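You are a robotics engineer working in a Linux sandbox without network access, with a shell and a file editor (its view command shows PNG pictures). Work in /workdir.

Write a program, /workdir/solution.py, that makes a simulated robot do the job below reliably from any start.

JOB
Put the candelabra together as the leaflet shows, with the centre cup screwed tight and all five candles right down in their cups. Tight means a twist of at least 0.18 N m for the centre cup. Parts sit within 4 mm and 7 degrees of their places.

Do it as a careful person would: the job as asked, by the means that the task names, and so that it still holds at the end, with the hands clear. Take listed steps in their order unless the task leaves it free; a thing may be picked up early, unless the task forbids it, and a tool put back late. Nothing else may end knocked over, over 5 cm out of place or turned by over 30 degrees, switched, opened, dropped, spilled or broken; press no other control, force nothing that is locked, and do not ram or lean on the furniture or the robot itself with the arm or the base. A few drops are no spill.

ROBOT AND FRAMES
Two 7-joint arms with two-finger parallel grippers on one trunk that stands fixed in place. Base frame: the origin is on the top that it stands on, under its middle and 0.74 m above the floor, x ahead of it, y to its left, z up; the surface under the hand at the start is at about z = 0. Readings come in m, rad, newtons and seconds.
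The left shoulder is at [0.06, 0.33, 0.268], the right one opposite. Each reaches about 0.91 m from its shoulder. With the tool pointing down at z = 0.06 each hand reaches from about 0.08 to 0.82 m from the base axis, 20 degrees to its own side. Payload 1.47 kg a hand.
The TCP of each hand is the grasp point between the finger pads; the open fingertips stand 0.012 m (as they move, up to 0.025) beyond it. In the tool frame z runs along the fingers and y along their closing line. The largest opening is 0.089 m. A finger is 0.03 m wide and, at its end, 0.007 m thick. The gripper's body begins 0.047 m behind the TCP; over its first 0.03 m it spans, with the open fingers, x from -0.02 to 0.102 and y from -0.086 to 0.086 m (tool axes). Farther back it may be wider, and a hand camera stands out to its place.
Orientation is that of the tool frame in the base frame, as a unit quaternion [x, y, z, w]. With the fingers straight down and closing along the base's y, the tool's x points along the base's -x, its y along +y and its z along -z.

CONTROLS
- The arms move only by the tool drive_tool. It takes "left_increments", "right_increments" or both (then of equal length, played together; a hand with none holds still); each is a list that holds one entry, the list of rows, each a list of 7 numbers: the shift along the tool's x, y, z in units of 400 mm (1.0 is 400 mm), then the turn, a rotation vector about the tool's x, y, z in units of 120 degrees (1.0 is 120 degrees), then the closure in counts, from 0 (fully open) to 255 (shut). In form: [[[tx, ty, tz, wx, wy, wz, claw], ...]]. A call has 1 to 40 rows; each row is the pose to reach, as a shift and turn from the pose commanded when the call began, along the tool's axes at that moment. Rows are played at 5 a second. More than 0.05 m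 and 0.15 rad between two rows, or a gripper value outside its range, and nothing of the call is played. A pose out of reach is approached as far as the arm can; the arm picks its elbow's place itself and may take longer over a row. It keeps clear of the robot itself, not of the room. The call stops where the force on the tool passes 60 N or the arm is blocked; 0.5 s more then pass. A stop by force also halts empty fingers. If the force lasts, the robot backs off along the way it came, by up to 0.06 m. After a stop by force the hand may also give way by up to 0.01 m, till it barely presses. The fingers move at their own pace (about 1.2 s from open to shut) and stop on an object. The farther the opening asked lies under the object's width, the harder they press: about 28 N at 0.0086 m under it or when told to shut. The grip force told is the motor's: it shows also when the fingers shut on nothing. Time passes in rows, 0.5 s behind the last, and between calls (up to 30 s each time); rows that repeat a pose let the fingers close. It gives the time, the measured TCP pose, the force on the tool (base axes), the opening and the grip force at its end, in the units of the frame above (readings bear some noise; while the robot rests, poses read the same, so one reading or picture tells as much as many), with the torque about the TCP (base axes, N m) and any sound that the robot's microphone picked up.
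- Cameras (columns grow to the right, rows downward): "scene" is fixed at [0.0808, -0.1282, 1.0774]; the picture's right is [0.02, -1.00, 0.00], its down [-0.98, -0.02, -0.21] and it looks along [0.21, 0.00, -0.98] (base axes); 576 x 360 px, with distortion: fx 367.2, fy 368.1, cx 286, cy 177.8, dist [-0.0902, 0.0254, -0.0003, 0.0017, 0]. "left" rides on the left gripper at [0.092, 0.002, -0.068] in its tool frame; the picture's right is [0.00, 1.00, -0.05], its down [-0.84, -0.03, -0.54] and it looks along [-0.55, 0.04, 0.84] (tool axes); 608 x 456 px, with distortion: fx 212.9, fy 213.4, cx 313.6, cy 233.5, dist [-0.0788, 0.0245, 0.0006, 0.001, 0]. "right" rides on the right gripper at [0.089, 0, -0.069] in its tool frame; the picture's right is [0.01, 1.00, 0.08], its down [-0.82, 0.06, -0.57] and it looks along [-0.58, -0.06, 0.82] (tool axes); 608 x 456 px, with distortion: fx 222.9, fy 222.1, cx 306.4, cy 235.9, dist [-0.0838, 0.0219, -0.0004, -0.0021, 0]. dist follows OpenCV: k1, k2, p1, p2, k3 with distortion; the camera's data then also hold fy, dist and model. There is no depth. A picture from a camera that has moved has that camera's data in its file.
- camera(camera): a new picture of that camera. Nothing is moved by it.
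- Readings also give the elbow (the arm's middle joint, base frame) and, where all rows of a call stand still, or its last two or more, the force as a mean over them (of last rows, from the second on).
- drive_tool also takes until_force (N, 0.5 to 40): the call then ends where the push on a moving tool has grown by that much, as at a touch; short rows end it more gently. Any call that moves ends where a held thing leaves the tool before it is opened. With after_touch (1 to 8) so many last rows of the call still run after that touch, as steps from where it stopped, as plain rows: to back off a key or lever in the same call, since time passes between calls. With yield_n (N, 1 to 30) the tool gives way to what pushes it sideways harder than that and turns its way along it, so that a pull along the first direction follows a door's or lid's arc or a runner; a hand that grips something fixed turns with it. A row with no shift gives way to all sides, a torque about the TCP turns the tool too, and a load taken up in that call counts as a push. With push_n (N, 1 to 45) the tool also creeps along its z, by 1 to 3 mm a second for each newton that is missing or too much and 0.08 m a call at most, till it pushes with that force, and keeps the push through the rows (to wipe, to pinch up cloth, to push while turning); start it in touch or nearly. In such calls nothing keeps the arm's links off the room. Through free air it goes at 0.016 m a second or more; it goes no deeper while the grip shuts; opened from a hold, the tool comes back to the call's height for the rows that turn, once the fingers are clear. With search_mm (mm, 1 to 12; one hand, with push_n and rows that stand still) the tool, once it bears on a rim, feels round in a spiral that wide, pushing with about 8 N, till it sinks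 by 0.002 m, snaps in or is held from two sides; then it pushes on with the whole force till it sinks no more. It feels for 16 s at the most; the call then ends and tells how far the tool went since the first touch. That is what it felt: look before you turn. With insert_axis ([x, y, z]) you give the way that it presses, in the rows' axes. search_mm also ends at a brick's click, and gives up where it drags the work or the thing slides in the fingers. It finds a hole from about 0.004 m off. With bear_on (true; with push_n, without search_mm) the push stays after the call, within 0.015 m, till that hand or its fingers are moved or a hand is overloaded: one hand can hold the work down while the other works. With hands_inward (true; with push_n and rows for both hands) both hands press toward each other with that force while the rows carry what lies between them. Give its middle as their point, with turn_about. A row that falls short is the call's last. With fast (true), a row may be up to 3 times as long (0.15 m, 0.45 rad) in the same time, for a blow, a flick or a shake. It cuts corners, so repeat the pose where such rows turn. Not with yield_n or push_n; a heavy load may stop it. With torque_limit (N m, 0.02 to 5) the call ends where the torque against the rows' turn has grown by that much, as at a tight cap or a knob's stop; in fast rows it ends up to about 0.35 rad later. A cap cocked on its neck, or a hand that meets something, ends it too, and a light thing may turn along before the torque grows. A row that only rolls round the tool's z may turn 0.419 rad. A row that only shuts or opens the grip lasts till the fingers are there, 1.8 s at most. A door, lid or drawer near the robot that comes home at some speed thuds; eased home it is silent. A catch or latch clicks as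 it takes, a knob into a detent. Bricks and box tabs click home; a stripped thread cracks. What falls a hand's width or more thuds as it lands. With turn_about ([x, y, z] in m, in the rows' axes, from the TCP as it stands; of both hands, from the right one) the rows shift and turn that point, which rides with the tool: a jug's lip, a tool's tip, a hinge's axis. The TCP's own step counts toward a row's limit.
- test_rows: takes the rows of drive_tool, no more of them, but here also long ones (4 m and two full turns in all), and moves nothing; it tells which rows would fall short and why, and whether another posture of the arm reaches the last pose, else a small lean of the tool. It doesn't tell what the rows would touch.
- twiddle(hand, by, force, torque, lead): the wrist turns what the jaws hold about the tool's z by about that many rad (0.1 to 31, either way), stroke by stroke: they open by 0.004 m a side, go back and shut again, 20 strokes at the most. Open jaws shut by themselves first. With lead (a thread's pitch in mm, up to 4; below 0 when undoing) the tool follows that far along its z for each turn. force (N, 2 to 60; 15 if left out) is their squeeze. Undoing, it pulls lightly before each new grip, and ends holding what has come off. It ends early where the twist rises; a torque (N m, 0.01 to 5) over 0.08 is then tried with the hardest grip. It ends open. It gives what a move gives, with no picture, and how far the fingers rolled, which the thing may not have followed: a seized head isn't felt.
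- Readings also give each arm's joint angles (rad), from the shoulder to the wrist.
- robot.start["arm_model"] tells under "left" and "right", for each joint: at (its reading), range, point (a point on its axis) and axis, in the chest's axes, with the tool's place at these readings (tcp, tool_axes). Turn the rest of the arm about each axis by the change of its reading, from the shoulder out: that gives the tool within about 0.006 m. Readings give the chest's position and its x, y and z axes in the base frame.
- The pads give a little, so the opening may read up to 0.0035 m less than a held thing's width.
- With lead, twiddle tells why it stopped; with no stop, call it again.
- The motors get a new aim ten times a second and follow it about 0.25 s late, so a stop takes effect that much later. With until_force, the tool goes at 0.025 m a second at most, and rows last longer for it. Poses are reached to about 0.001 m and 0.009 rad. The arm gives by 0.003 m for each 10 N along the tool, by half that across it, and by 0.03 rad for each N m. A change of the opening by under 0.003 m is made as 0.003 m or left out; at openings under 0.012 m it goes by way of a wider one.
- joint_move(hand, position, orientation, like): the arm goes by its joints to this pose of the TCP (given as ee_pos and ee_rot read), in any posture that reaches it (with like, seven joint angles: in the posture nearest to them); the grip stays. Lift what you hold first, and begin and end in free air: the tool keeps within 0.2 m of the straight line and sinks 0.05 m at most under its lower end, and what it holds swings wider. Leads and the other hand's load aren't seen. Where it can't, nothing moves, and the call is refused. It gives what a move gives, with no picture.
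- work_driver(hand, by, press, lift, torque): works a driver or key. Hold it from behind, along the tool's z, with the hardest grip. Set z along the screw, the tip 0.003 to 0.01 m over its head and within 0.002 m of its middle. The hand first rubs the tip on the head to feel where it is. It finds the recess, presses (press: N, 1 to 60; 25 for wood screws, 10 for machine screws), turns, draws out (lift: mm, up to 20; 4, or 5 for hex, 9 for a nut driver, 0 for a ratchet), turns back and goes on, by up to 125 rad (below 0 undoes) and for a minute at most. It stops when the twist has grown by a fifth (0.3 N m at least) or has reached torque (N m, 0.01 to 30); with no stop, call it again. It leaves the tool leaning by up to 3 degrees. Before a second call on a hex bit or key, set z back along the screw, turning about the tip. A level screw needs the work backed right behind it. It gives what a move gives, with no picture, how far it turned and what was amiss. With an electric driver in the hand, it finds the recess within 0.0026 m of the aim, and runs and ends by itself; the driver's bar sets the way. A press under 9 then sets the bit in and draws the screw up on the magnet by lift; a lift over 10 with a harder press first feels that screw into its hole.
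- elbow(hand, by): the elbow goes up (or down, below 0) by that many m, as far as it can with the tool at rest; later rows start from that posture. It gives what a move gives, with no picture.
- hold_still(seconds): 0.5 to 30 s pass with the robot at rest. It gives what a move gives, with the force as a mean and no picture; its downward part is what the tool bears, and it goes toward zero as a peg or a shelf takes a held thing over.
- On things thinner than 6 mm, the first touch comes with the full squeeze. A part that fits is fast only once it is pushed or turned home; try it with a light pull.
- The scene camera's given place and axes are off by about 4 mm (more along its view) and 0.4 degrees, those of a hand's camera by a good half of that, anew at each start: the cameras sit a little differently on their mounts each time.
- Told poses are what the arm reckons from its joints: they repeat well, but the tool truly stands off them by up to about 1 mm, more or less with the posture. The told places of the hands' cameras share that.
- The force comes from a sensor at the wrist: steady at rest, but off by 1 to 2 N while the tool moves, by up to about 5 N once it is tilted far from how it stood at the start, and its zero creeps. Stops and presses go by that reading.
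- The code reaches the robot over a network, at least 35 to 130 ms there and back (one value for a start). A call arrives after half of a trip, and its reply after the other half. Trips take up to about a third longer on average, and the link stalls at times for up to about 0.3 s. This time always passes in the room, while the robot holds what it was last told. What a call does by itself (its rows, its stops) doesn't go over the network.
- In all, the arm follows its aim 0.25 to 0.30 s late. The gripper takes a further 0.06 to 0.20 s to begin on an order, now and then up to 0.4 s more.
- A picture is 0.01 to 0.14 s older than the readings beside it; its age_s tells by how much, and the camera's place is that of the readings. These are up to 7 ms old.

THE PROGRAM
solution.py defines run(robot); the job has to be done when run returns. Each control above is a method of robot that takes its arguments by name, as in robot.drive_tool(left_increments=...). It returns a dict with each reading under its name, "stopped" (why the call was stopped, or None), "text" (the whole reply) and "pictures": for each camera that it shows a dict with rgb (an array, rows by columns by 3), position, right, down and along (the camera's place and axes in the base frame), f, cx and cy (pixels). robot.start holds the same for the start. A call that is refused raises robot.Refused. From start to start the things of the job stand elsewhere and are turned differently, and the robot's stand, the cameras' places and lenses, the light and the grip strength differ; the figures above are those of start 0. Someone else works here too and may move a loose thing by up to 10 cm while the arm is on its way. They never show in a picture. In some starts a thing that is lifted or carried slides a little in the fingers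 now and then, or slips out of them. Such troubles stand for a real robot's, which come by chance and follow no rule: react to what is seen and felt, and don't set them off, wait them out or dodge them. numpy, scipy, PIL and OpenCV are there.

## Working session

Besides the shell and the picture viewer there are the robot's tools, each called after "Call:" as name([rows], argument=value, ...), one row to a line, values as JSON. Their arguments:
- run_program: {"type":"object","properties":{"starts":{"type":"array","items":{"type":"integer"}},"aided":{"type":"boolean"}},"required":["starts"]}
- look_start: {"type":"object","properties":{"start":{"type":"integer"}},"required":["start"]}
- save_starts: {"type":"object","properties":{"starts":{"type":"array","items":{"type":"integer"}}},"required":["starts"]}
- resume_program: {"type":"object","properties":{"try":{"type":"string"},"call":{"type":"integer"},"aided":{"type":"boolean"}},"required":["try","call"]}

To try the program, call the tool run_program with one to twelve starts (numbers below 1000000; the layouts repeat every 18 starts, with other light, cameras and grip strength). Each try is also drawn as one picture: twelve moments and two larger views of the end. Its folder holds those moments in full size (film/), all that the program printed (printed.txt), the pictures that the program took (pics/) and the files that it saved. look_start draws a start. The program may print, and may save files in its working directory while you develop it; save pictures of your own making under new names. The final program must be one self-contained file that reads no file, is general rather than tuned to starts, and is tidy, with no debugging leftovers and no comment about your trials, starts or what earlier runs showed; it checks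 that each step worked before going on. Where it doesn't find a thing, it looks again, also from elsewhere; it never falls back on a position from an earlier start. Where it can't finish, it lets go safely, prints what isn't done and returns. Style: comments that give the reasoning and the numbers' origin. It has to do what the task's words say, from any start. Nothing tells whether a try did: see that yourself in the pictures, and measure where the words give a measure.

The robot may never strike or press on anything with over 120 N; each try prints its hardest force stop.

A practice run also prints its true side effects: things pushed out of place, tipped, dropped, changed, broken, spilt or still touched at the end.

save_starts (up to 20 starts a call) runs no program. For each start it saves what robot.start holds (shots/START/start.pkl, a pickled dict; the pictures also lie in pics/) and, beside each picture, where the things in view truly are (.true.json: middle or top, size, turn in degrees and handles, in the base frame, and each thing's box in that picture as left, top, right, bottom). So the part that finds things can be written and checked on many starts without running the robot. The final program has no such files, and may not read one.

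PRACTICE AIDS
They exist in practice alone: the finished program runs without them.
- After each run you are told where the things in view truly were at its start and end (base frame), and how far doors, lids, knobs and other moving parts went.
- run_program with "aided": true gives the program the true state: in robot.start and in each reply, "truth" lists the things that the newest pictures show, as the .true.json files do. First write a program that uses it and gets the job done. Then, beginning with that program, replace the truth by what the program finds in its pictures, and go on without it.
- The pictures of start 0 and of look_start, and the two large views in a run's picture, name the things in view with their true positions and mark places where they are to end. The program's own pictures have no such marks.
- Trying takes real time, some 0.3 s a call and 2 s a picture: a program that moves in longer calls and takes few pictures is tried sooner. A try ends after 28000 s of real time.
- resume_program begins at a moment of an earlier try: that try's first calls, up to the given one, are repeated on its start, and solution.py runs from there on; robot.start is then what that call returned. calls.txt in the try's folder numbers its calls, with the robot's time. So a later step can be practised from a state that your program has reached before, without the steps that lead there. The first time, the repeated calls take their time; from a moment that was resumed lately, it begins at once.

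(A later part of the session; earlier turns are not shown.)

```bash
cd /workdir && cat src/p6_handle.py
```

```text
# ---------------------------------------------------------------------------
# Handling the parts
# ---------------------------------------------------------------------------

PLAY = 0.02  # the jaws open that much wider than the part
HOVER = 0.06  # the hand takes a last look from that far off
BARRED = 9.0  # the cost of what can't be done
STOPOVER = 0.6  # the cost of setting a part down on its way, where a hand can take it afresh
# Let go like this, a pan falls the right way up, and a branch, which tips at 151 degrees, onto its side.
ON_EDGE = {PAN: turn(X, 77 * DEG), LONG: turn(X, 140 * DEG), SHORT: turn(X, 140 * DEG)}
# Lifted by a socket, a branch would pry the jaws open. Raised no more than this, its far end stays on the table.
DRAGGED = shift(0.012 * Z)


class Grasp:
    """A hold across a round stretch of a part, with the tool at a slant to that stretch's axis, the frame's z."""

    def __init__(self, slant, sides, frame, width, floor, bite=6 * MM):
        tool, ahead = turn(Y, slant) @ DOWN, -1 if slant > 0 else 1
        corner = carry(tool, np.array([ahead * 0.015, 0, fingertip(width)]))  # the lowest one of the pads
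        # The nearer the slant is to 45 degrees, the more that corner alone touches the part, so it goes on the axis.
        past = np.clip(-bite / np.tan(1.99 * abs(slant) + 1e-6), -0.015, 0.015)
        self.tool, self.width = frame @ shift((ahead * past, 0, floor) - corner) @ tool, width
        self.slant = abs(slant)
        self.spins = turn(Z, np.arange(sides) * 2 * np.pi / sides)  # the part offers this hold from so many sides


def grasps(shape, sides, *holds):
    """The holds at all slants at which the hand's body and camera stay clear of the part."""
    slants = np.array([0, 12, -12, 22, -22, 32, -32, 41, -41, 52, 62, -62, 90, -90]) * DEG
    return [grasp for grasp in (Grasp(slant, sides, *hold) for hold in holds for slant in slants)
            if box_gap(carry(inv(grasp.tool), shape.cloud), hand_boxes(grasp.width)[6:]).min() > 3 * MM]


# Each hold gives its frame, its width, and the height in that frame down to which the fingers reach: just clear of the
# table, of a collar or bow, or of the candles next door.
GRASPS = {LONG: grasps(LONG, 2, (UPRIGHT, 0.032, 0.003), (INVERTED, 0.032, -0.016)),
          SHORT: grasps(SHORT, 2, (UPRIGHT, 0.032, 0.003), (INVERTED, 0.032, -0.016)),
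          BEAD: grasps(BEAD, 16, (UPRIGHT, 0.037, 0.003)),
          PAN: grasps(PAN, 16, (UPRIGHT, 0.055, 0.002), (INVERTED, 0.055, -0.009, 2 * MM)),  # its rim is only 6 mm high
          CUP: grasps(CUP, 16, (UPRIGHT, 0.0285, 0.028), (INVERTED, 0.034, -0.028)),
          CANDLE: grasps(CANDLE, 16, (UPRIGHT, 0.021, 0.058), (INVERTED, 0.021, -0.04))}


def socket_grasps(shape, rolls):
    arm, floor = {LONG: (0.115, 0.022), SHORT: (0.085, 0.029)}[shape]
    frames = [shift(x * X) @ turn(Z, roll * DEG) for x, roll in lattice((-arm, arm), rolls)]
    return grasps(shape, 1, *((frame, 0.028, floor) for frame in frames))


# With the jaws closing along a branch, a fallen one can be rolled back up.
BY_SOCKET = {shape: socket_grasps(shape, (-90, 90)) for shape in BRANCHES}
BRACES = [grasp for grasp in socket_grasps(LONG, range(0, 360, 30)) if 20 * DEG < grasp.slant < 70 * DEG]
COLLAR = Grasp(0, 16, UPRIGHT, 0.034, 0.0155)  # where the pads have most leverage on the centre cup
POKES = [Grasp(slant * DEG, 12, UPRIGHT, 0, 0.003) for slant in (0, 20, -20, 40, -30)]  # shut fingers, to push with

# The start and the goal are poses of the part, turned about its axis to suit the hand.
# It is either fitted to its seat, or carried or dragged to a spot on the table.
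Move = collections.namedtuple("Move", "cost arm grasp start goal kind", defaults=[None] * 5)


class Seat:
    """Where a part belongs on another, and how far above that place it comes free."""

    def __init__(self, part, base, offset, depth):
        self.part, self.base, self.offset, self.depth = part, base, offset, depth

    @property
    def pose(self):
        return self.base.pose @ self.offset

    @property
    def aligned(self):
        """Its pose, turned about the upright as the part now is."""
        return self.pose @ turn(Z, heading((inv(self.pose) @ self.part.pose)[:3, 0]))

    @property
    def grips(self):
        """Whether the part is a candle stuck in its socket: pulling at it would lift the whole stand."""
        return self.part.shape is CANDLE and norm(place(self.part.pose) - place(self.pose)) < self.depth - 5 * MM


class Handler(Lookout):
    """Chooses hand and grasp, picks parts up and sets them down."""

    def __init__(self, robot):
        super().__init__(robot)
        self.mishaps = 0  # in the present step

    def tools(self, grasp, poses):
        """Tool poses that hold a part at these poses, raised if the fingers would graze the table."""
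        tools = poses @ grasp.tool
        lowest = carry(tools, lattice((-0.016, 0.016), (-grasp.width / 2, grasp.width / 2), [fingertip(grasp.width)]))
        return shift((self.table.level + 0.002 - lowest[..., 2].min(-1)).clip(0, None)[..., None] * Z) @ tools

    def beside(self, seat):
        """The obstacles for a hand at a seat: all but the post or socket itself."""
        points = self.obstacles([seat.part])
        return points[norm((points - place(seat.pose))[:, :2]) > 0.021]

    def efforts(self, arm, grasp, poses, points):
        """For each pose of a part: the least cost of holding it there, and that pose turned about its axis to suit."""
        spun_poses = poses[:, None] @ grasp.spins
        tools = self.tools(grasp, spun_poses.reshape(-1, 4, 4))
        # The jaws come from above, and close as level as the part's sides allow.
        cost = BARRED * ((abs(tools[:, 2, 1]) > np.pi / len(grasp.spins)) | (tools[:, 2, 2] > -0.4))
        for way in (0 * Z, -HOVER * tools[:, :3, 2], 2 * HOVER * Z):
            left = cost < TOO_RISKY
            if left.any():
                risk = self.judge(arm, grasp.width + PLAY, points, alone=True)
                cost[left] = np.maximum(cost[left], risk((shift(way) @ tools)[left]))
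        cost += np.where(cost < TOO_RISKY, cost ** 3, BARRED)  # a near miss is worse than a stopover
        # Of equally safe grasps, take a plain one near the hand, at an easy distance from the shoulder.
        cost += 0.35 * min(grasp.slant, 0.6) + 0.1 * arm.miss(tools) + abs(tools[:, 2, 1])
        cost += 0.3 * abs(norm((place(tools) - arm.shoulder)[:, :2]) - 0.4)
        cost += sum(0.4 * pinch(apart(tool, tools), 0.06) for tool in arm.tried)  # so that another gets its turn
        cost = cost.reshape(len(poses), -1)
        return cost.min(1), spun_poses[np.arange(len(poses)), cost.argmin(1)]

    def least_efforts(self, thing, poses, onward=lambda arm, grasp: 0):
        """For each pose of a thing, the least cost of taking it there and going on with that hand and grasp."""
        points, least = self.obstacles([thing]), np.full(len(poses), BARRED)
        for arm, grasp in itertools.product(self.arms, GRASPS[thing.shape]):
            if onward(arm, grasp) < BARRED:
                least = np.minimum(least, self.efforts(arm, grasp, poses, points)[0] + onward(arm, grasp))
        return least

    def takings(self, thing, choice=GRASPS):
        """The ways to take a thing from where it is, the cheapest first."""
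        points, moves = self.obstacles([thing]), []
        for arm, grasp in itertools.product(self.arms, choice[thing.shape]):
            (cost,), (start,) = self.efforts(arm, grasp, thing.pose[None], points)
            moves.append(Move(cost, arm, grasp, start))
        return sorted(moves, key=lambda move: move.cost)

    def access(self, thing):
        return self.takings(thing)[0].cost

    def fitting(self, seat, arm, grasp):
        """The cost of putting a part on its seat with that hand and grasp, and its pose there."""
        # The cup has to be spun about the tool's axis. For the rest, a slight slant adds to the arms' reach;
        # but a slanted arm gives way sideways as it presses, so 22 degrees cost more than a stopover.
        if grasp.slant > 25 * DEG * (seat.part.shape is not CUP):
            return BARRED, None
        (cost,), (pose,) = self.efforts(arm, grasp, seat.pose[None], self.beside(seat))
        return cost + 7 * grasp.slant ** 2, pose

    def reach(self, seat):
        return min(self.fitting(seat, arm, grasp)[0] for arm in self.arms for grasp in GRASPS[seat.part.shape])

    def room(self, thing, poses):
        """How far a thing would be from all else at these poses, seen from above."""
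        outlines = carry(poses, thing.shape.cloud[::7])[..., :2]
        return cKDTree(self.obstacles([thing])[:, :2]).query(outlines, distance_upper_bound=0.1)[0].min(1)

    def spots(self, thing, rest):
        """Poses to set a part down at: away from the branches, close by, and best where both hands reach."""
        shape = thing.shape
        yaws = np.arange(0, 360, 45) if rest is not UPRIGHT else np.arange(0, 180, 22.5 if shape in BRANCHES else 180)
        points = lattice(np.arange(0.1, 0.7, 0.04), span(0.68, 0.04), [0])
        points = points[(self.table.inset(points) > 0.12) & (norm((points - self.foot.middle)[:, :2]) > 0.19)]
        poses = rested(shape, turn(Z, yaws * DEG) @ rest @ shift(-shape.middle), self.table.level)
        poses, points = (shift(points)[:, None] @ poses).reshape(-1, 4, 4), points.repeat(len(yaws), 0)
        room = self.room(thing, poses) - 0.025 * (rest is not UPRIGHT)  # what lies needs more, to roll or topple
        cost = norm(points - 0.3 * X) + 0.3 * norm((points - thing.middle)[:, :2])
        cost += (room < 0.025) - 2 * room.clip(0, 0.06)
        return poses[np.argsort(cost)[:np.clip((room > 0.025).sum(), 1, 16 * len(yaws))]]

    def plan(self, seat, aside):
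        """The next move of a part toward its seat, if there is any; with aside, one that leaves it on the table.

        The goals come in stages: 0 is the seat, 1 upright on the table, 2 on its side there, 3 upside down.
        """
        part, shape, points = seat.part, seat.part.shape, self.obstacles([seat.part])
        if self.reach(seat) >= BARRED:
            raise NoWay(f"neither hand reaches the place of the {shape.name}")

        @cache
        def goals(stage):
            """Their poses on the table, and the cost that remains after each."""
            poses = self.spots(part, (UPRIGHT, ON_EDGE.get(shape, LYING), INVERTED)[stage - 1])
            if stage == 2 and shape in BRANCHES:  # from there it is dragged upright
                return poses, STOPOVER
            remains = self.least_efforts(part, poses, lambda arm, grasp: delivery(stage - 1, arm, grasp)[0])
            return poses, remains + STOPOVER

        @cache
        def delivery(stage, arm, grasp):
            """The cost to the end and the best goal, once the part is held that way."""
            if stage == 0:
                return self.fitting(seat, arm, grasp)
            poses, remains = goals(stage)
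            costs, poses = self.efforts(arm, grasp, poses, points)
            return (costs + remains).min(), poses[(costs + remains).argmin()]

        best = Move(BARRED)
        for stage, move in itertools.product(range(aside, 4 if part.pose[2, 2] < -0.5 else 3), self.takings(part)):
            if move.cost + stage * (STOPOVER + 0.4) < best.cost:  # a stopover's two further grasps cost 0.4 at least
                onward, goal = delivery(stage, move.arm, move.grasp)
                if move.cost + onward < best.cost:
                    best = move._replace(cost=move.cost + onward, goal=goal, kind="carry" if stage else "fit")
        # A standing branch is dragged only if further looks have shown no more room round its hub.
        if not best.arm and shape in BRANCHES and (self.mishaps > 1 or not upright(part)):
            return self.plan_drag(part)
        return best

    def plan_drag(self, branch):
        """A move that stands a branch up by a socket and draws it to where its hub can be had."""
        shape, points, steps = branch.shape, self.obstacles([branch]), lattice(span(0.06, 0.03), span(0.06, 0.03), [0])
        goals = rested(shape, shift(branch.middle + steps) @ turn(Z, heading(branch.pose[:3, 0])), self.table.level)
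        remains = self.least_efforts(branch, goals).clip(None, 2) + 5 * norm(steps)
        remains += 3 * pinch(self.room(branch, goals), 0.015)
        # It tips over at about 40 degrees, so from 25 it rocks down onto its feet.
        roll = np.arcsin(branch.pose[2, 1].clip(-1, 1)).clip(-25 * DEG, 25 * DEG)
        goals, best = rested(shape, goals @ turn(X, roll), self.table.level), Move(BARRED)
        for move in self.takings(branch, BY_SOCKET):
            if move.cost + remains.min() < best.cost:
                costs = self.efforts(move.arm, move.grasp, goals, points)[0] + remains
                way = straight(branch.pose, goals[costs.argmin()], ROW_SHIFT)
                cost = costs.min() + self.efforts(move.arm, move.grasp, DRAGGED @ way, points)[0].max(initial=move.cost)
                if cost < best.cost:
                    best = move._replace(cost=cost, goal=way[-1], kind="drag")
        return best

    def take(self, thing, move):
        """Shut the fingers on a thing, after a last look at it."""
        arm, grasp, shape, thing.pose = move.arm, move.grasp, thing.shape, move.start
        arm.tried.append(self.tools(grasp, move.start))
        arm.open_to(grasp.width + PLAY)
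        for _ in range(3):
            self.travel(arm, self.tools(grasp, thing.pose) @ shift(-HOVER * Z))
            before, swing = thing.pose, 0 if round_from_above(thing) else 0.01 / shape.radius
            if track([thing], [arm.look()], self.things, 0.015, swing) < SEEN[shape]:
                thing.pose = before
                raise Trouble(f"the {shape.name} is not where it was")
            if norm(carry(before, shape.cloud) - thing.cloud).max() < 6 * MM:
                break
        tool = self.tools(grasp, thing.pose)
        if arm.feel(tool, 5) and arm.miss(tool) < 0.015:  # a fingertip on a neighbour's rim may get past with less play
            arm.move(arm.aim @ shift(-4 * MM * Z))
            arm.open_to(grasp.width + PLAY / 3)
            arm.feel(tool, 5, step=1.5 * MM)
        if arm.miss(tool) > 3 * MM:
            raise Trouble(f"the {arm.name} hand met something on its way to the {shape.name}")
        arm.open_to(0)
        # The pads give, so the opening may read up to 3.5 mm under the part's width.
        if not -5 * MM < arm.opening - grasp.width < 3 * MM:
            raise Trouble(f"the {shape.name} is not between the fingers as it should be")
        arm.held, arm.grasp, arm.grip, arm.width = thing, grasp, inv(arm.pose) @ thing.pose, arm.opening
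        arm.grip[1, 3] -= carry(arm.grip @ grasp.tool, 0.02 * Z)[1]  # the jaws centre it

    def pick(self, thing, move):
        """Take a thing and lift it. Under a branch or the other arm's shoulder, draw it out sideways first."""
        arm = move.arm
        self.take(thing, move)
        risk, low = self.judge(arm, arm.opening, self.obstacles([thing])), shift(0.035 * Z) @ arm.aim
        steps = np.vstack([0 * X, *spun([0.04 * X, 0.08 * X], Z, 12)])
        ways = [shift(np.r_[np.linspace(0, step, 4), np.linspace(step, step + 0.12 * Z, 7)]) @ low for step in steps]
        costs = np.array([risk(way).max() for way in ways]) + 6 * norm(steps)
        fair = (index for index in np.argsort(costs) if costs[index] < 1 and arm.reaches(ways[index]))
        step = steps[next(fair, costs.argmin())]
        corners = [low, shift(step) @ low] if step.any() else []
        arm.move(*corners, shift(step + HOVER * Z) @ arm.aim)
        arm.tried.append(self.tools(move.grasp, move.goal))

    def drag(self, branch, move):
        arm = move.arm
        self.take(branch, move)
        tool, arm.held = move.goal @ inv(arm.grip), None  # after a mishap it is to be let go, not carried off
        arm.move(DRAGGED @ arm.aim)
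        arm.feel(DRAGGED @ tool, 12)
        arm.feel(inv(DRAGGED) @ arm.aim, 3, step=1.5 * MM)
        self.let_go(arm)
        branch.pose = move.goal

    def nudge(self, part):
        """Shift a part that no grasp gets at by 40 mm toward more room: from behind, or a pan by its hole."""
        ways, options = spun(X, Z, 12)[:, 0], []
        goals = shift(0.04 * ways) @ part.pose
        remains = self.least_efforts(part, goals).clip(None, 3) + 3 * pinch(self.room(part, goals), 0.08)
        along, across = ((part.cloud - part.middle) @ axes.T for axes in (ways, np.cross(Z, ways)))
        behind = (along * (abs(across) < 0.015)).min(0)[:, None] - 0.03  # leaves the fingers some 12 mm off it
        starts = [(behind * ways, self.obstacles())] + [(0 * ways, self.obstacles([part]))] * (part.shape is PAN)
        underside = np.r_[part.middle[:2], part.cloud[:, 2].min()]
        for arm, poke, (offsets, points) in itertools.product(self.arms, POKES, starts):
            costs, spots = self.efforts(arm, poke, shift(underside + offsets), points)
            tools, risk = self.tools(poke, spots), self.judge(arm, 0, self.obstacles([part]), alone=True)
            risks = np.max([risk(shift(0.052 * ways) @ tools @ shift(back * Z)) for back in (0, -HOVER)], 0)
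            options += zip(costs + risks + BARRED * (risks > 1) + remains, itertools.repeat(arm), tools, ways)
        cost, arm, tool, way = min(options, key=lambda option: option[0])
        if cost > BARRED:
            raise NoWay(f"neither hand gets at the {part.shape.name}")
        arm.tried.append(tool)
        arm.open_to(0)
        if arm.opening > 3 * MM:
            raise Trouble(f"something is between the fingers of the {arm.name} hand")
        self.travel(arm, tool @ shift(-HOVER * Z))
        arm.feel(tool, 4)
        if arm.miss(tool) < 0.01:
            arm.feel(shift(0.052 * way) @ arm.aim, 6)
            arm.move(shift(-4 * MM * way) @ arm.aim)
        arm.feel(arm.aim @ shift(-HOVER * Z), 12)
        part.pose = shift(0.04 * way) @ part.pose

    def sight_held(self, arm, view):
        """Measure how the part sits between the pads, where it may have slid or swivelled. Tells whether it is seen."""
        tool, thing = view.tool, Thing(arm.held.shape, view.tool @ arm.grip)
        pads, swivel = tool @ shift(0.015 * Z), 3 * DEG * (thing.shape in BRANCHES)
        x, z, pitch, yaw = lattice(span(6 * MM, 1.5 * MM), np.arange(-3, 13, 1.5) * MM, span(8 * DEG, 4 * DEG),
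                                   span(2 * swivel, 2 * DEG)).T
        motions = pads @ shift(np.c_[x, 0 * x, z]) @ turn(Y, pitch) @ turn(Z, yaw) @ inv(pads)
        slid = Thing(thing.shape, motions[agreement([thing], [view], motions, blur=1.5).argmax()] @ thing.pose)
        refine([thing], [view], [MM, MM, 0, DEG, 2 * DEG, swivel], frame=pads)
        refine([slid], [view], [MM, MM, MM, DEG, 2 * DEG, swivel], frame=pads)
        # One picture tells depth poorly, so a slide counts only if it fits clearly better.
        if agreement([slid], [view])[0] > agreement([thing], [view])[0] + 0.04:
            thing = slid
        if agreement([thing], [view])[0] < SEEN[thing.shape] / 2:
            return False
        arm.grip = inv(tool) @ thing.pose
        return True

    def let_go(self, arm):
        arm.held = None
        arm.open_to(arm.opening + PLAY)
        arm.move(arm.aim @ shift(-0.07 * Z))

    def set_down(self, arm, goal):
        thing = arm.held
        self.travel(arm, shift(0.04 * Z) @ goal @ inv(arm.grip))
        self.sight_held(arm, arm.look())
        tool = goal @ inv(arm.grip)
        arm.move(shift(0.02 * Z) @ tool)
        arm.feel(shift(-3 * MM * Z) @ tool, 3, step=1.5 * MM)
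        self.let_go(arm)
        thing.pose = goal

    def put_away(self, arm):
        """Set the held part down on any free spot; if there is no way to one, gently on what is below it."""
        thing = arm.held
        for rest in (UPRIGHT, LYING):
            costs, goals = self.efforts(arm, arm.grasp, self.spots(thing, rest), self.obstacles([thing]))
            for index in np.argsort(costs)[:min(4, (costs < BARRED).sum())]:
                with contextlib.suppress(NoWay):
                    self.set_down(arm, goals[index])
                    return
        arm.feel(rested(thing.shape, thing.pose, self.table.level - 3 * MM) @ inv(arm.grip), 3)
        self.let_go(arm)

    def free_hands(self):
        """Back the hands out of whatever they are at, and set down what they hold."""
        for arm in self.arms:
            low = place(arm.pose)[2] < 0.28
            if low and not arm.held and arm.claw == 255:
                arm.open_to(arm.opening + PLAY)
            if low:
                arm.feel(shift(HOVER * Z) @ arm.aim if arm.held else arm.aim @ shift(-HOVER * Z), 12)
            if arm.held:
                self.put_away(arm)
```

```bash
cd /workdir && cat dev/log.py | head -150; cat dev/ctx.sh dev/span.sh dev/troubles.sh
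```

```text
# ======================= development logging (not part of the final program) =======================
import pickle as _pk, time as _time
np.set_printoptions(suppress=True, precision=2, linewidth=220)
_LOG = {'views': [], 'calls': 0}
def _save():
    _pk.dump(_LOG, open('log.pkl', 'wb'))
_look = Arm.look
def _look2(self):
    r = self.robot.camera(camera=self.name); p = r['pictures'][self.name]; _LOG['calls'] += 1
    v = View(p, self.mount, self.pose, self.opening); v.index = len(_LOG['views']); v.truth = r.get('truth')
    job = _LOG_JOB[0] if _LOG_JOB else None
    _LOG['views'].append(dict(cam=self.name, pic={k: x for k, x in p.items() if k != 'rgb'}, tool=self.pose, opening=self.opening, mount=self.mount.error.copy(),
        truth=r.get('truth'), call=_LOG['calls'], level=job.table.level if job else 0, things=[(t.shape.name, t.pose.copy(), t is self.held) for t in job.things] if job else []))
    print(f'  [{_LOG["calls"]}] look {v.index} {self.name}')
    return v
_LOG_JOB = []
Arm.look = _look2
def lean_and_yaw(pose):
    axis = np.cross(-Z, pose[:3, 2])
    lean = unit(axis) * np.arctan2(norm(axis), -pose[2, 2])
    return lean, heading((turn(-lean) @ pose @ DOWN)[:3, 0])
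_note = Arm.note
def _note2(self, reading, aim=None):
    _LOG['calls'] += 1
    r = _note(self, reading, aim)
    import sys
    names = []; f = sys._getframe(1)
    while f and len(names) < 3:
        if not f.f_code.co_name.startswith('_') and f.f_code.co_name not in ('drive', 'swing', 'order', 'run', '<module>'): names.append(f.f_code.co_name)
        f = f.f_back
    lean, yaw = lean_and_yaw(self.pose)
    extra = {k: v for k, v in reading.items() if not k.startswith(('left', 'right', 'chest', 'head', 'stopped in')) and k not in ('text', 'pictures', 'truth', 'time', 'stopped')}
    print(f'    [{_LOG["calls"]}]', '<'.join(names), self.name[0], (place(self.pose) * 1000).round(1), 'e', ((place(self.pose) - place(self.aim)) * 1000).round(1), 'yaw %.1f lean %.1f' % (yaw / DEG, norm(lean) / DEG), 'F', self.read('ft_force'), 'M', self.read('moment'), 'op %.1f' % (self.opening * 1000),
          'q', self.read('joint angles').round(1), 't', reading['time'], ('STOP ' + r[:70]) if r else '', extra or '')
    return r
Arm.note = _note2
_reaches = Arm.reaches
def _reaches2(self, poses):
    r = _reaches(self, poses); _LOG['calls'] += 1
    if not r or norm(place(poses[3]) - place(poses[0])) > 0: print(f'    [{_LOG["calls"]}] REACHES', r, place(poses[3]) - place(poses[0]))
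    return r
Arm.reaches = _reaches2
import io as _io, zlib as _zlib
class _P(_pk.Pickler):
    def persistent_id(self, o):
        if isinstance(o, Shape): return ('shape', o.name)
        if isinstance(o, type) and globals().get(o.__name__) is o and o.__module__ == Shape.__module__: return ('class', o.__name__)
        if isinstance(o, View): return ('none',)
        if _LOG_JOB and o is _LOG_JOB[0].robot: return ('robot',)
def _snap(tag, extra=None):
    if not _LOG_JOB: return
    f = _io.BytesIO(); _P(f).dump((_LOG_JOB[0], extra)); S = _LOG.setdefault('snaps', [])
    S.append((tag, _LOG['calls'], _zlib.compress(f.getvalue(), 1))); return len(S) - 1
_tinit = Trouble.__init__
def _tinit2(self, *a):
    import sys
    loc = {k: v for k, v in sys._getframe(1).f_locals.items() if isinstance(v, (Arm, Thing, Seat)) or isinstance(v, np.ndarray) and v.size <= 16}
    print('  TROUBLE', *a, '[snap %s]' % _snap(a[0] if a else '', loc)); _tinit(self, *a)
Trouble.__init__ = _tinit2
_pinit = Planner.__init__
def _pinit2(self, robot):
    _pinit(self, robot); _LOG_JOB[:] = [self]; _LOG['start'] = {k: v for k, v in robot.start.items() if k != 'pictures'}
Planner.__init__ = _pinit2
_NAMES = {'bead': 'spacer bead', 'candle': 'red candle', 'foot': 'candelabra foot'}
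def _err(t):
    for e in _LOG['views'][::-1][:12]:
        c = [x for x in e['truth'] or [] if x['name'] == _NAMES.get(t.shape.name, t.shape.name)]
        if c:
            x = min(c, key=lambda x: norm(t.middle - x['centre']))
            if norm(t.middle - x['centre']) > 0.03 and len(c) < KIT.get(t.shape, 1): continue
            s = 'err %s' % ((t.middle - x['centre']) * 1000).round(1)
            if t.shape in (LONG, SHORT, FOOT): s += ' yaw %.1f' % (wrap(heading(t.pose[:3, 0]) - x['yaw'] * DEG, np.pi / 2) / DEG)
            return s + ' tilt %.1f/%d' % (np.arccos(min(1, t.pose[2, 2])) / DEG, x['tilt'])
    return 'at %s tilt %.1f yaw %.1f' % ((t.middle * 1000).round(1), np.arccos(min(1, t.pose[2, 2])) / DEG, heading(t.pose[:3, 0]) / DEG)
def _wrap(owner, name, after, before=None):
    f = owner[name] if isinstance(owner, dict) else getattr(owner, name)
    def g(*a, **k):
        b = before(*a, **k) if before else None
        t = _time.process_time(); r = f(*a, **k)
        s = after(r, b, *a, **k)
        if s: print('*', name, s, '(%.1fs)' % (_time.process_time() - t))
        return r
    g.__code__ = g.__code__.replace(co_name='_g')
    owner.__setitem__(name, g) if isinstance(owner, dict) else setattr(owner, name, g)
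import sys as _sys
_wrap(globals(), 'track', lambda r, b, g, *a, **k: None if _sys._getframe(2).f_code.co_name in ('identify', 'prop_up', 'has_strayed') else '%s %.2f %s' % (g[0].shape.name, r, _err(g[0])))
_wrap(globals(), 'candidates', lambda r, b, s, *a: '%s %s' % (s.name, [round(float(x[0]), 2) for x in r[:KIT.get(s, 1) + 3]]))
_wrap(Job, 'identify', lambda r, b, j, t: '%s %.2f %s' % (t.shape.name, r, _err(t)))
_wrap(Job, 'find', lambda r, b, *a, **k: '; '.join(t.shape.name + ' ' + _err(t) for t in r))
_wrap(Job, 'has_strayed', lambda r, b, j, t, v: r and t.shape.name + ' ' + _err(t))
_wrap(Job, 'calibrate', lambda r, b, j: ' '.join('%s %s %s' % (arm.name, place(arm.mount.error) * 1000, rotvec(arm.mount.error) / DEG) for arm in j.arms) + ' level %.1f foot %s' % (j.table.level * 1000, _err(j.foot)))
_wrap(Job, 'nudge', lambda r, b, j, t: '%s from %s to %s' % (t.shape.name, b, t.middle), lambda j, t: t.middle)
_wrap(Job, 'rehearse', lambda r, b, j: str([round(float(x[0]), 2) for x in r]) + " reach " + str([round(float(x[1]), 2) for x in r]))
_wrap(Job, 'plan', lambda r, b, j, seat, *a, **k: r.arm and '#%s %s %s slant %.0f cost %.2f from %s/%.0f to %s/%.0f %s' % ([s.part for s in j.seats].index(seat.part), seat.part.shape.name, r.arm.name, np.arctan2(r.grasp.tool[2, 0], -r.grasp.tool[2, 2]) / DEG, r.cost, place(r.start), np.arccos(r.start[2, 2].clip(-1, 1)) / DEG, place(r.goal), np.arccos(r.goal[2, 2].clip(-1, 1)) / DEG, r.kind))
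_wrap(Job, 'gauge', lambda r, b, j, seat, views: '%s rise %s agree %.2f %s' % (seat.part.shape.name, r and round(r * 1000, 1), agreement([seat.part], views, others=j.things)[0], _err(seat.part)))
_wrap(Job, 'sight_held', lambda r, b, j, arm, v: '%s agree %.2f moved %s %s %s' % (arm.held.shape.name, agreement([Thing(arm.held.shape, v.tool @ arm.grip)], [v])[0], ((carry(arm.grip, arm.held.shape.middle) - carry(b, arm.held.shape.middle)) * 1000).round(1), (rotvec(arm.grip @ inv(b)) / DEG).round(1), _err(Thing(arm.held.shape, v.tool @ arm.grip))), lambda j, arm, v: arm.grip.copy())
_wrap(Job, 'lower', lambda r, b, j, arm, seat, home: '%s %s calls %d off(tool) %s' % (arm.held.shape.name, r, _LOG['calls'] - b, (place(inv(home) @ arm.pose) * 1000).round(1)), lambda *a: _LOG['calls'])
_wrap(Job, 'sight_post', lambda r, b, j, v: _err(j.foot))
for _n in ('advance', 'set_aside', 'tighten', 'recover'): _wrap(Job, _n, lambda *a: None, lambda j, seat, n=_n: print('* ====', n, seat.part.shape.name, 'after call', _LOG['calls'], '[snap %s]' % _snap(n, seat)))
_run = run
def run(robot):
    t = _time.process_time()
    try: _run(robot)
    finally:
        _save(); print(' ' * 3000); print('cpu', round(_time.process_time() - t), 'calls', _LOG['calls'], 'views', len(_LOG['views']))
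#!/bin/bash
# ctx.sh RUN PATTERN BEFORE AFTER [max]
grep -E -m ${5:-1} -B$3 -A$4 "$2" /workdir/runs/$1/printed.txt | sed -e 's/ q \[[^]]*\]//' -e 's/ M \[[^]]*\]//' -e 's/ e \[[^]]*\]//' -e 's/STOP stopped in row/STOP/' -e 's/  */ /g' | cut -c1-${W:-150}
#!/bin/bash
# span.sh RUN FROMCALL TOCALL
sed -n "/^ *\[$2\]/,/^ *\[$3\]/p" /workdir/runs/$1/printed.txt | sed -e 's/ M \[[^]]*\]//' -e 's/ e \[[^]]*\]//' -e 's/STOP stopped in row/STOP/' -e 's/ t [0-9.]* / /' -e 's/  */ /g' | cut -c1-${W:-170}
#!/bin/bash
for d in "$@"; do echo "== $d: $(grep -E 'TROUBLE|Stopped|Not done|put together|Error' $d/printed.txt | sed -e 's/ \[snap.*//; s/ *TROUBLE //; s/the //g; s/: it found.*//; s/centre //; s/drip //; s/ branch//' | sort | uniq -c | sed 's/^ *//' | tr '\n' ';') | $(grep -E '^\* (plan.*(carry|drag)|nudge)' $d/printed.txt | awk '{print $2,$4,$(NF-1)}' | tr '\n' ',' | sed 's/plan //g')"; done
```

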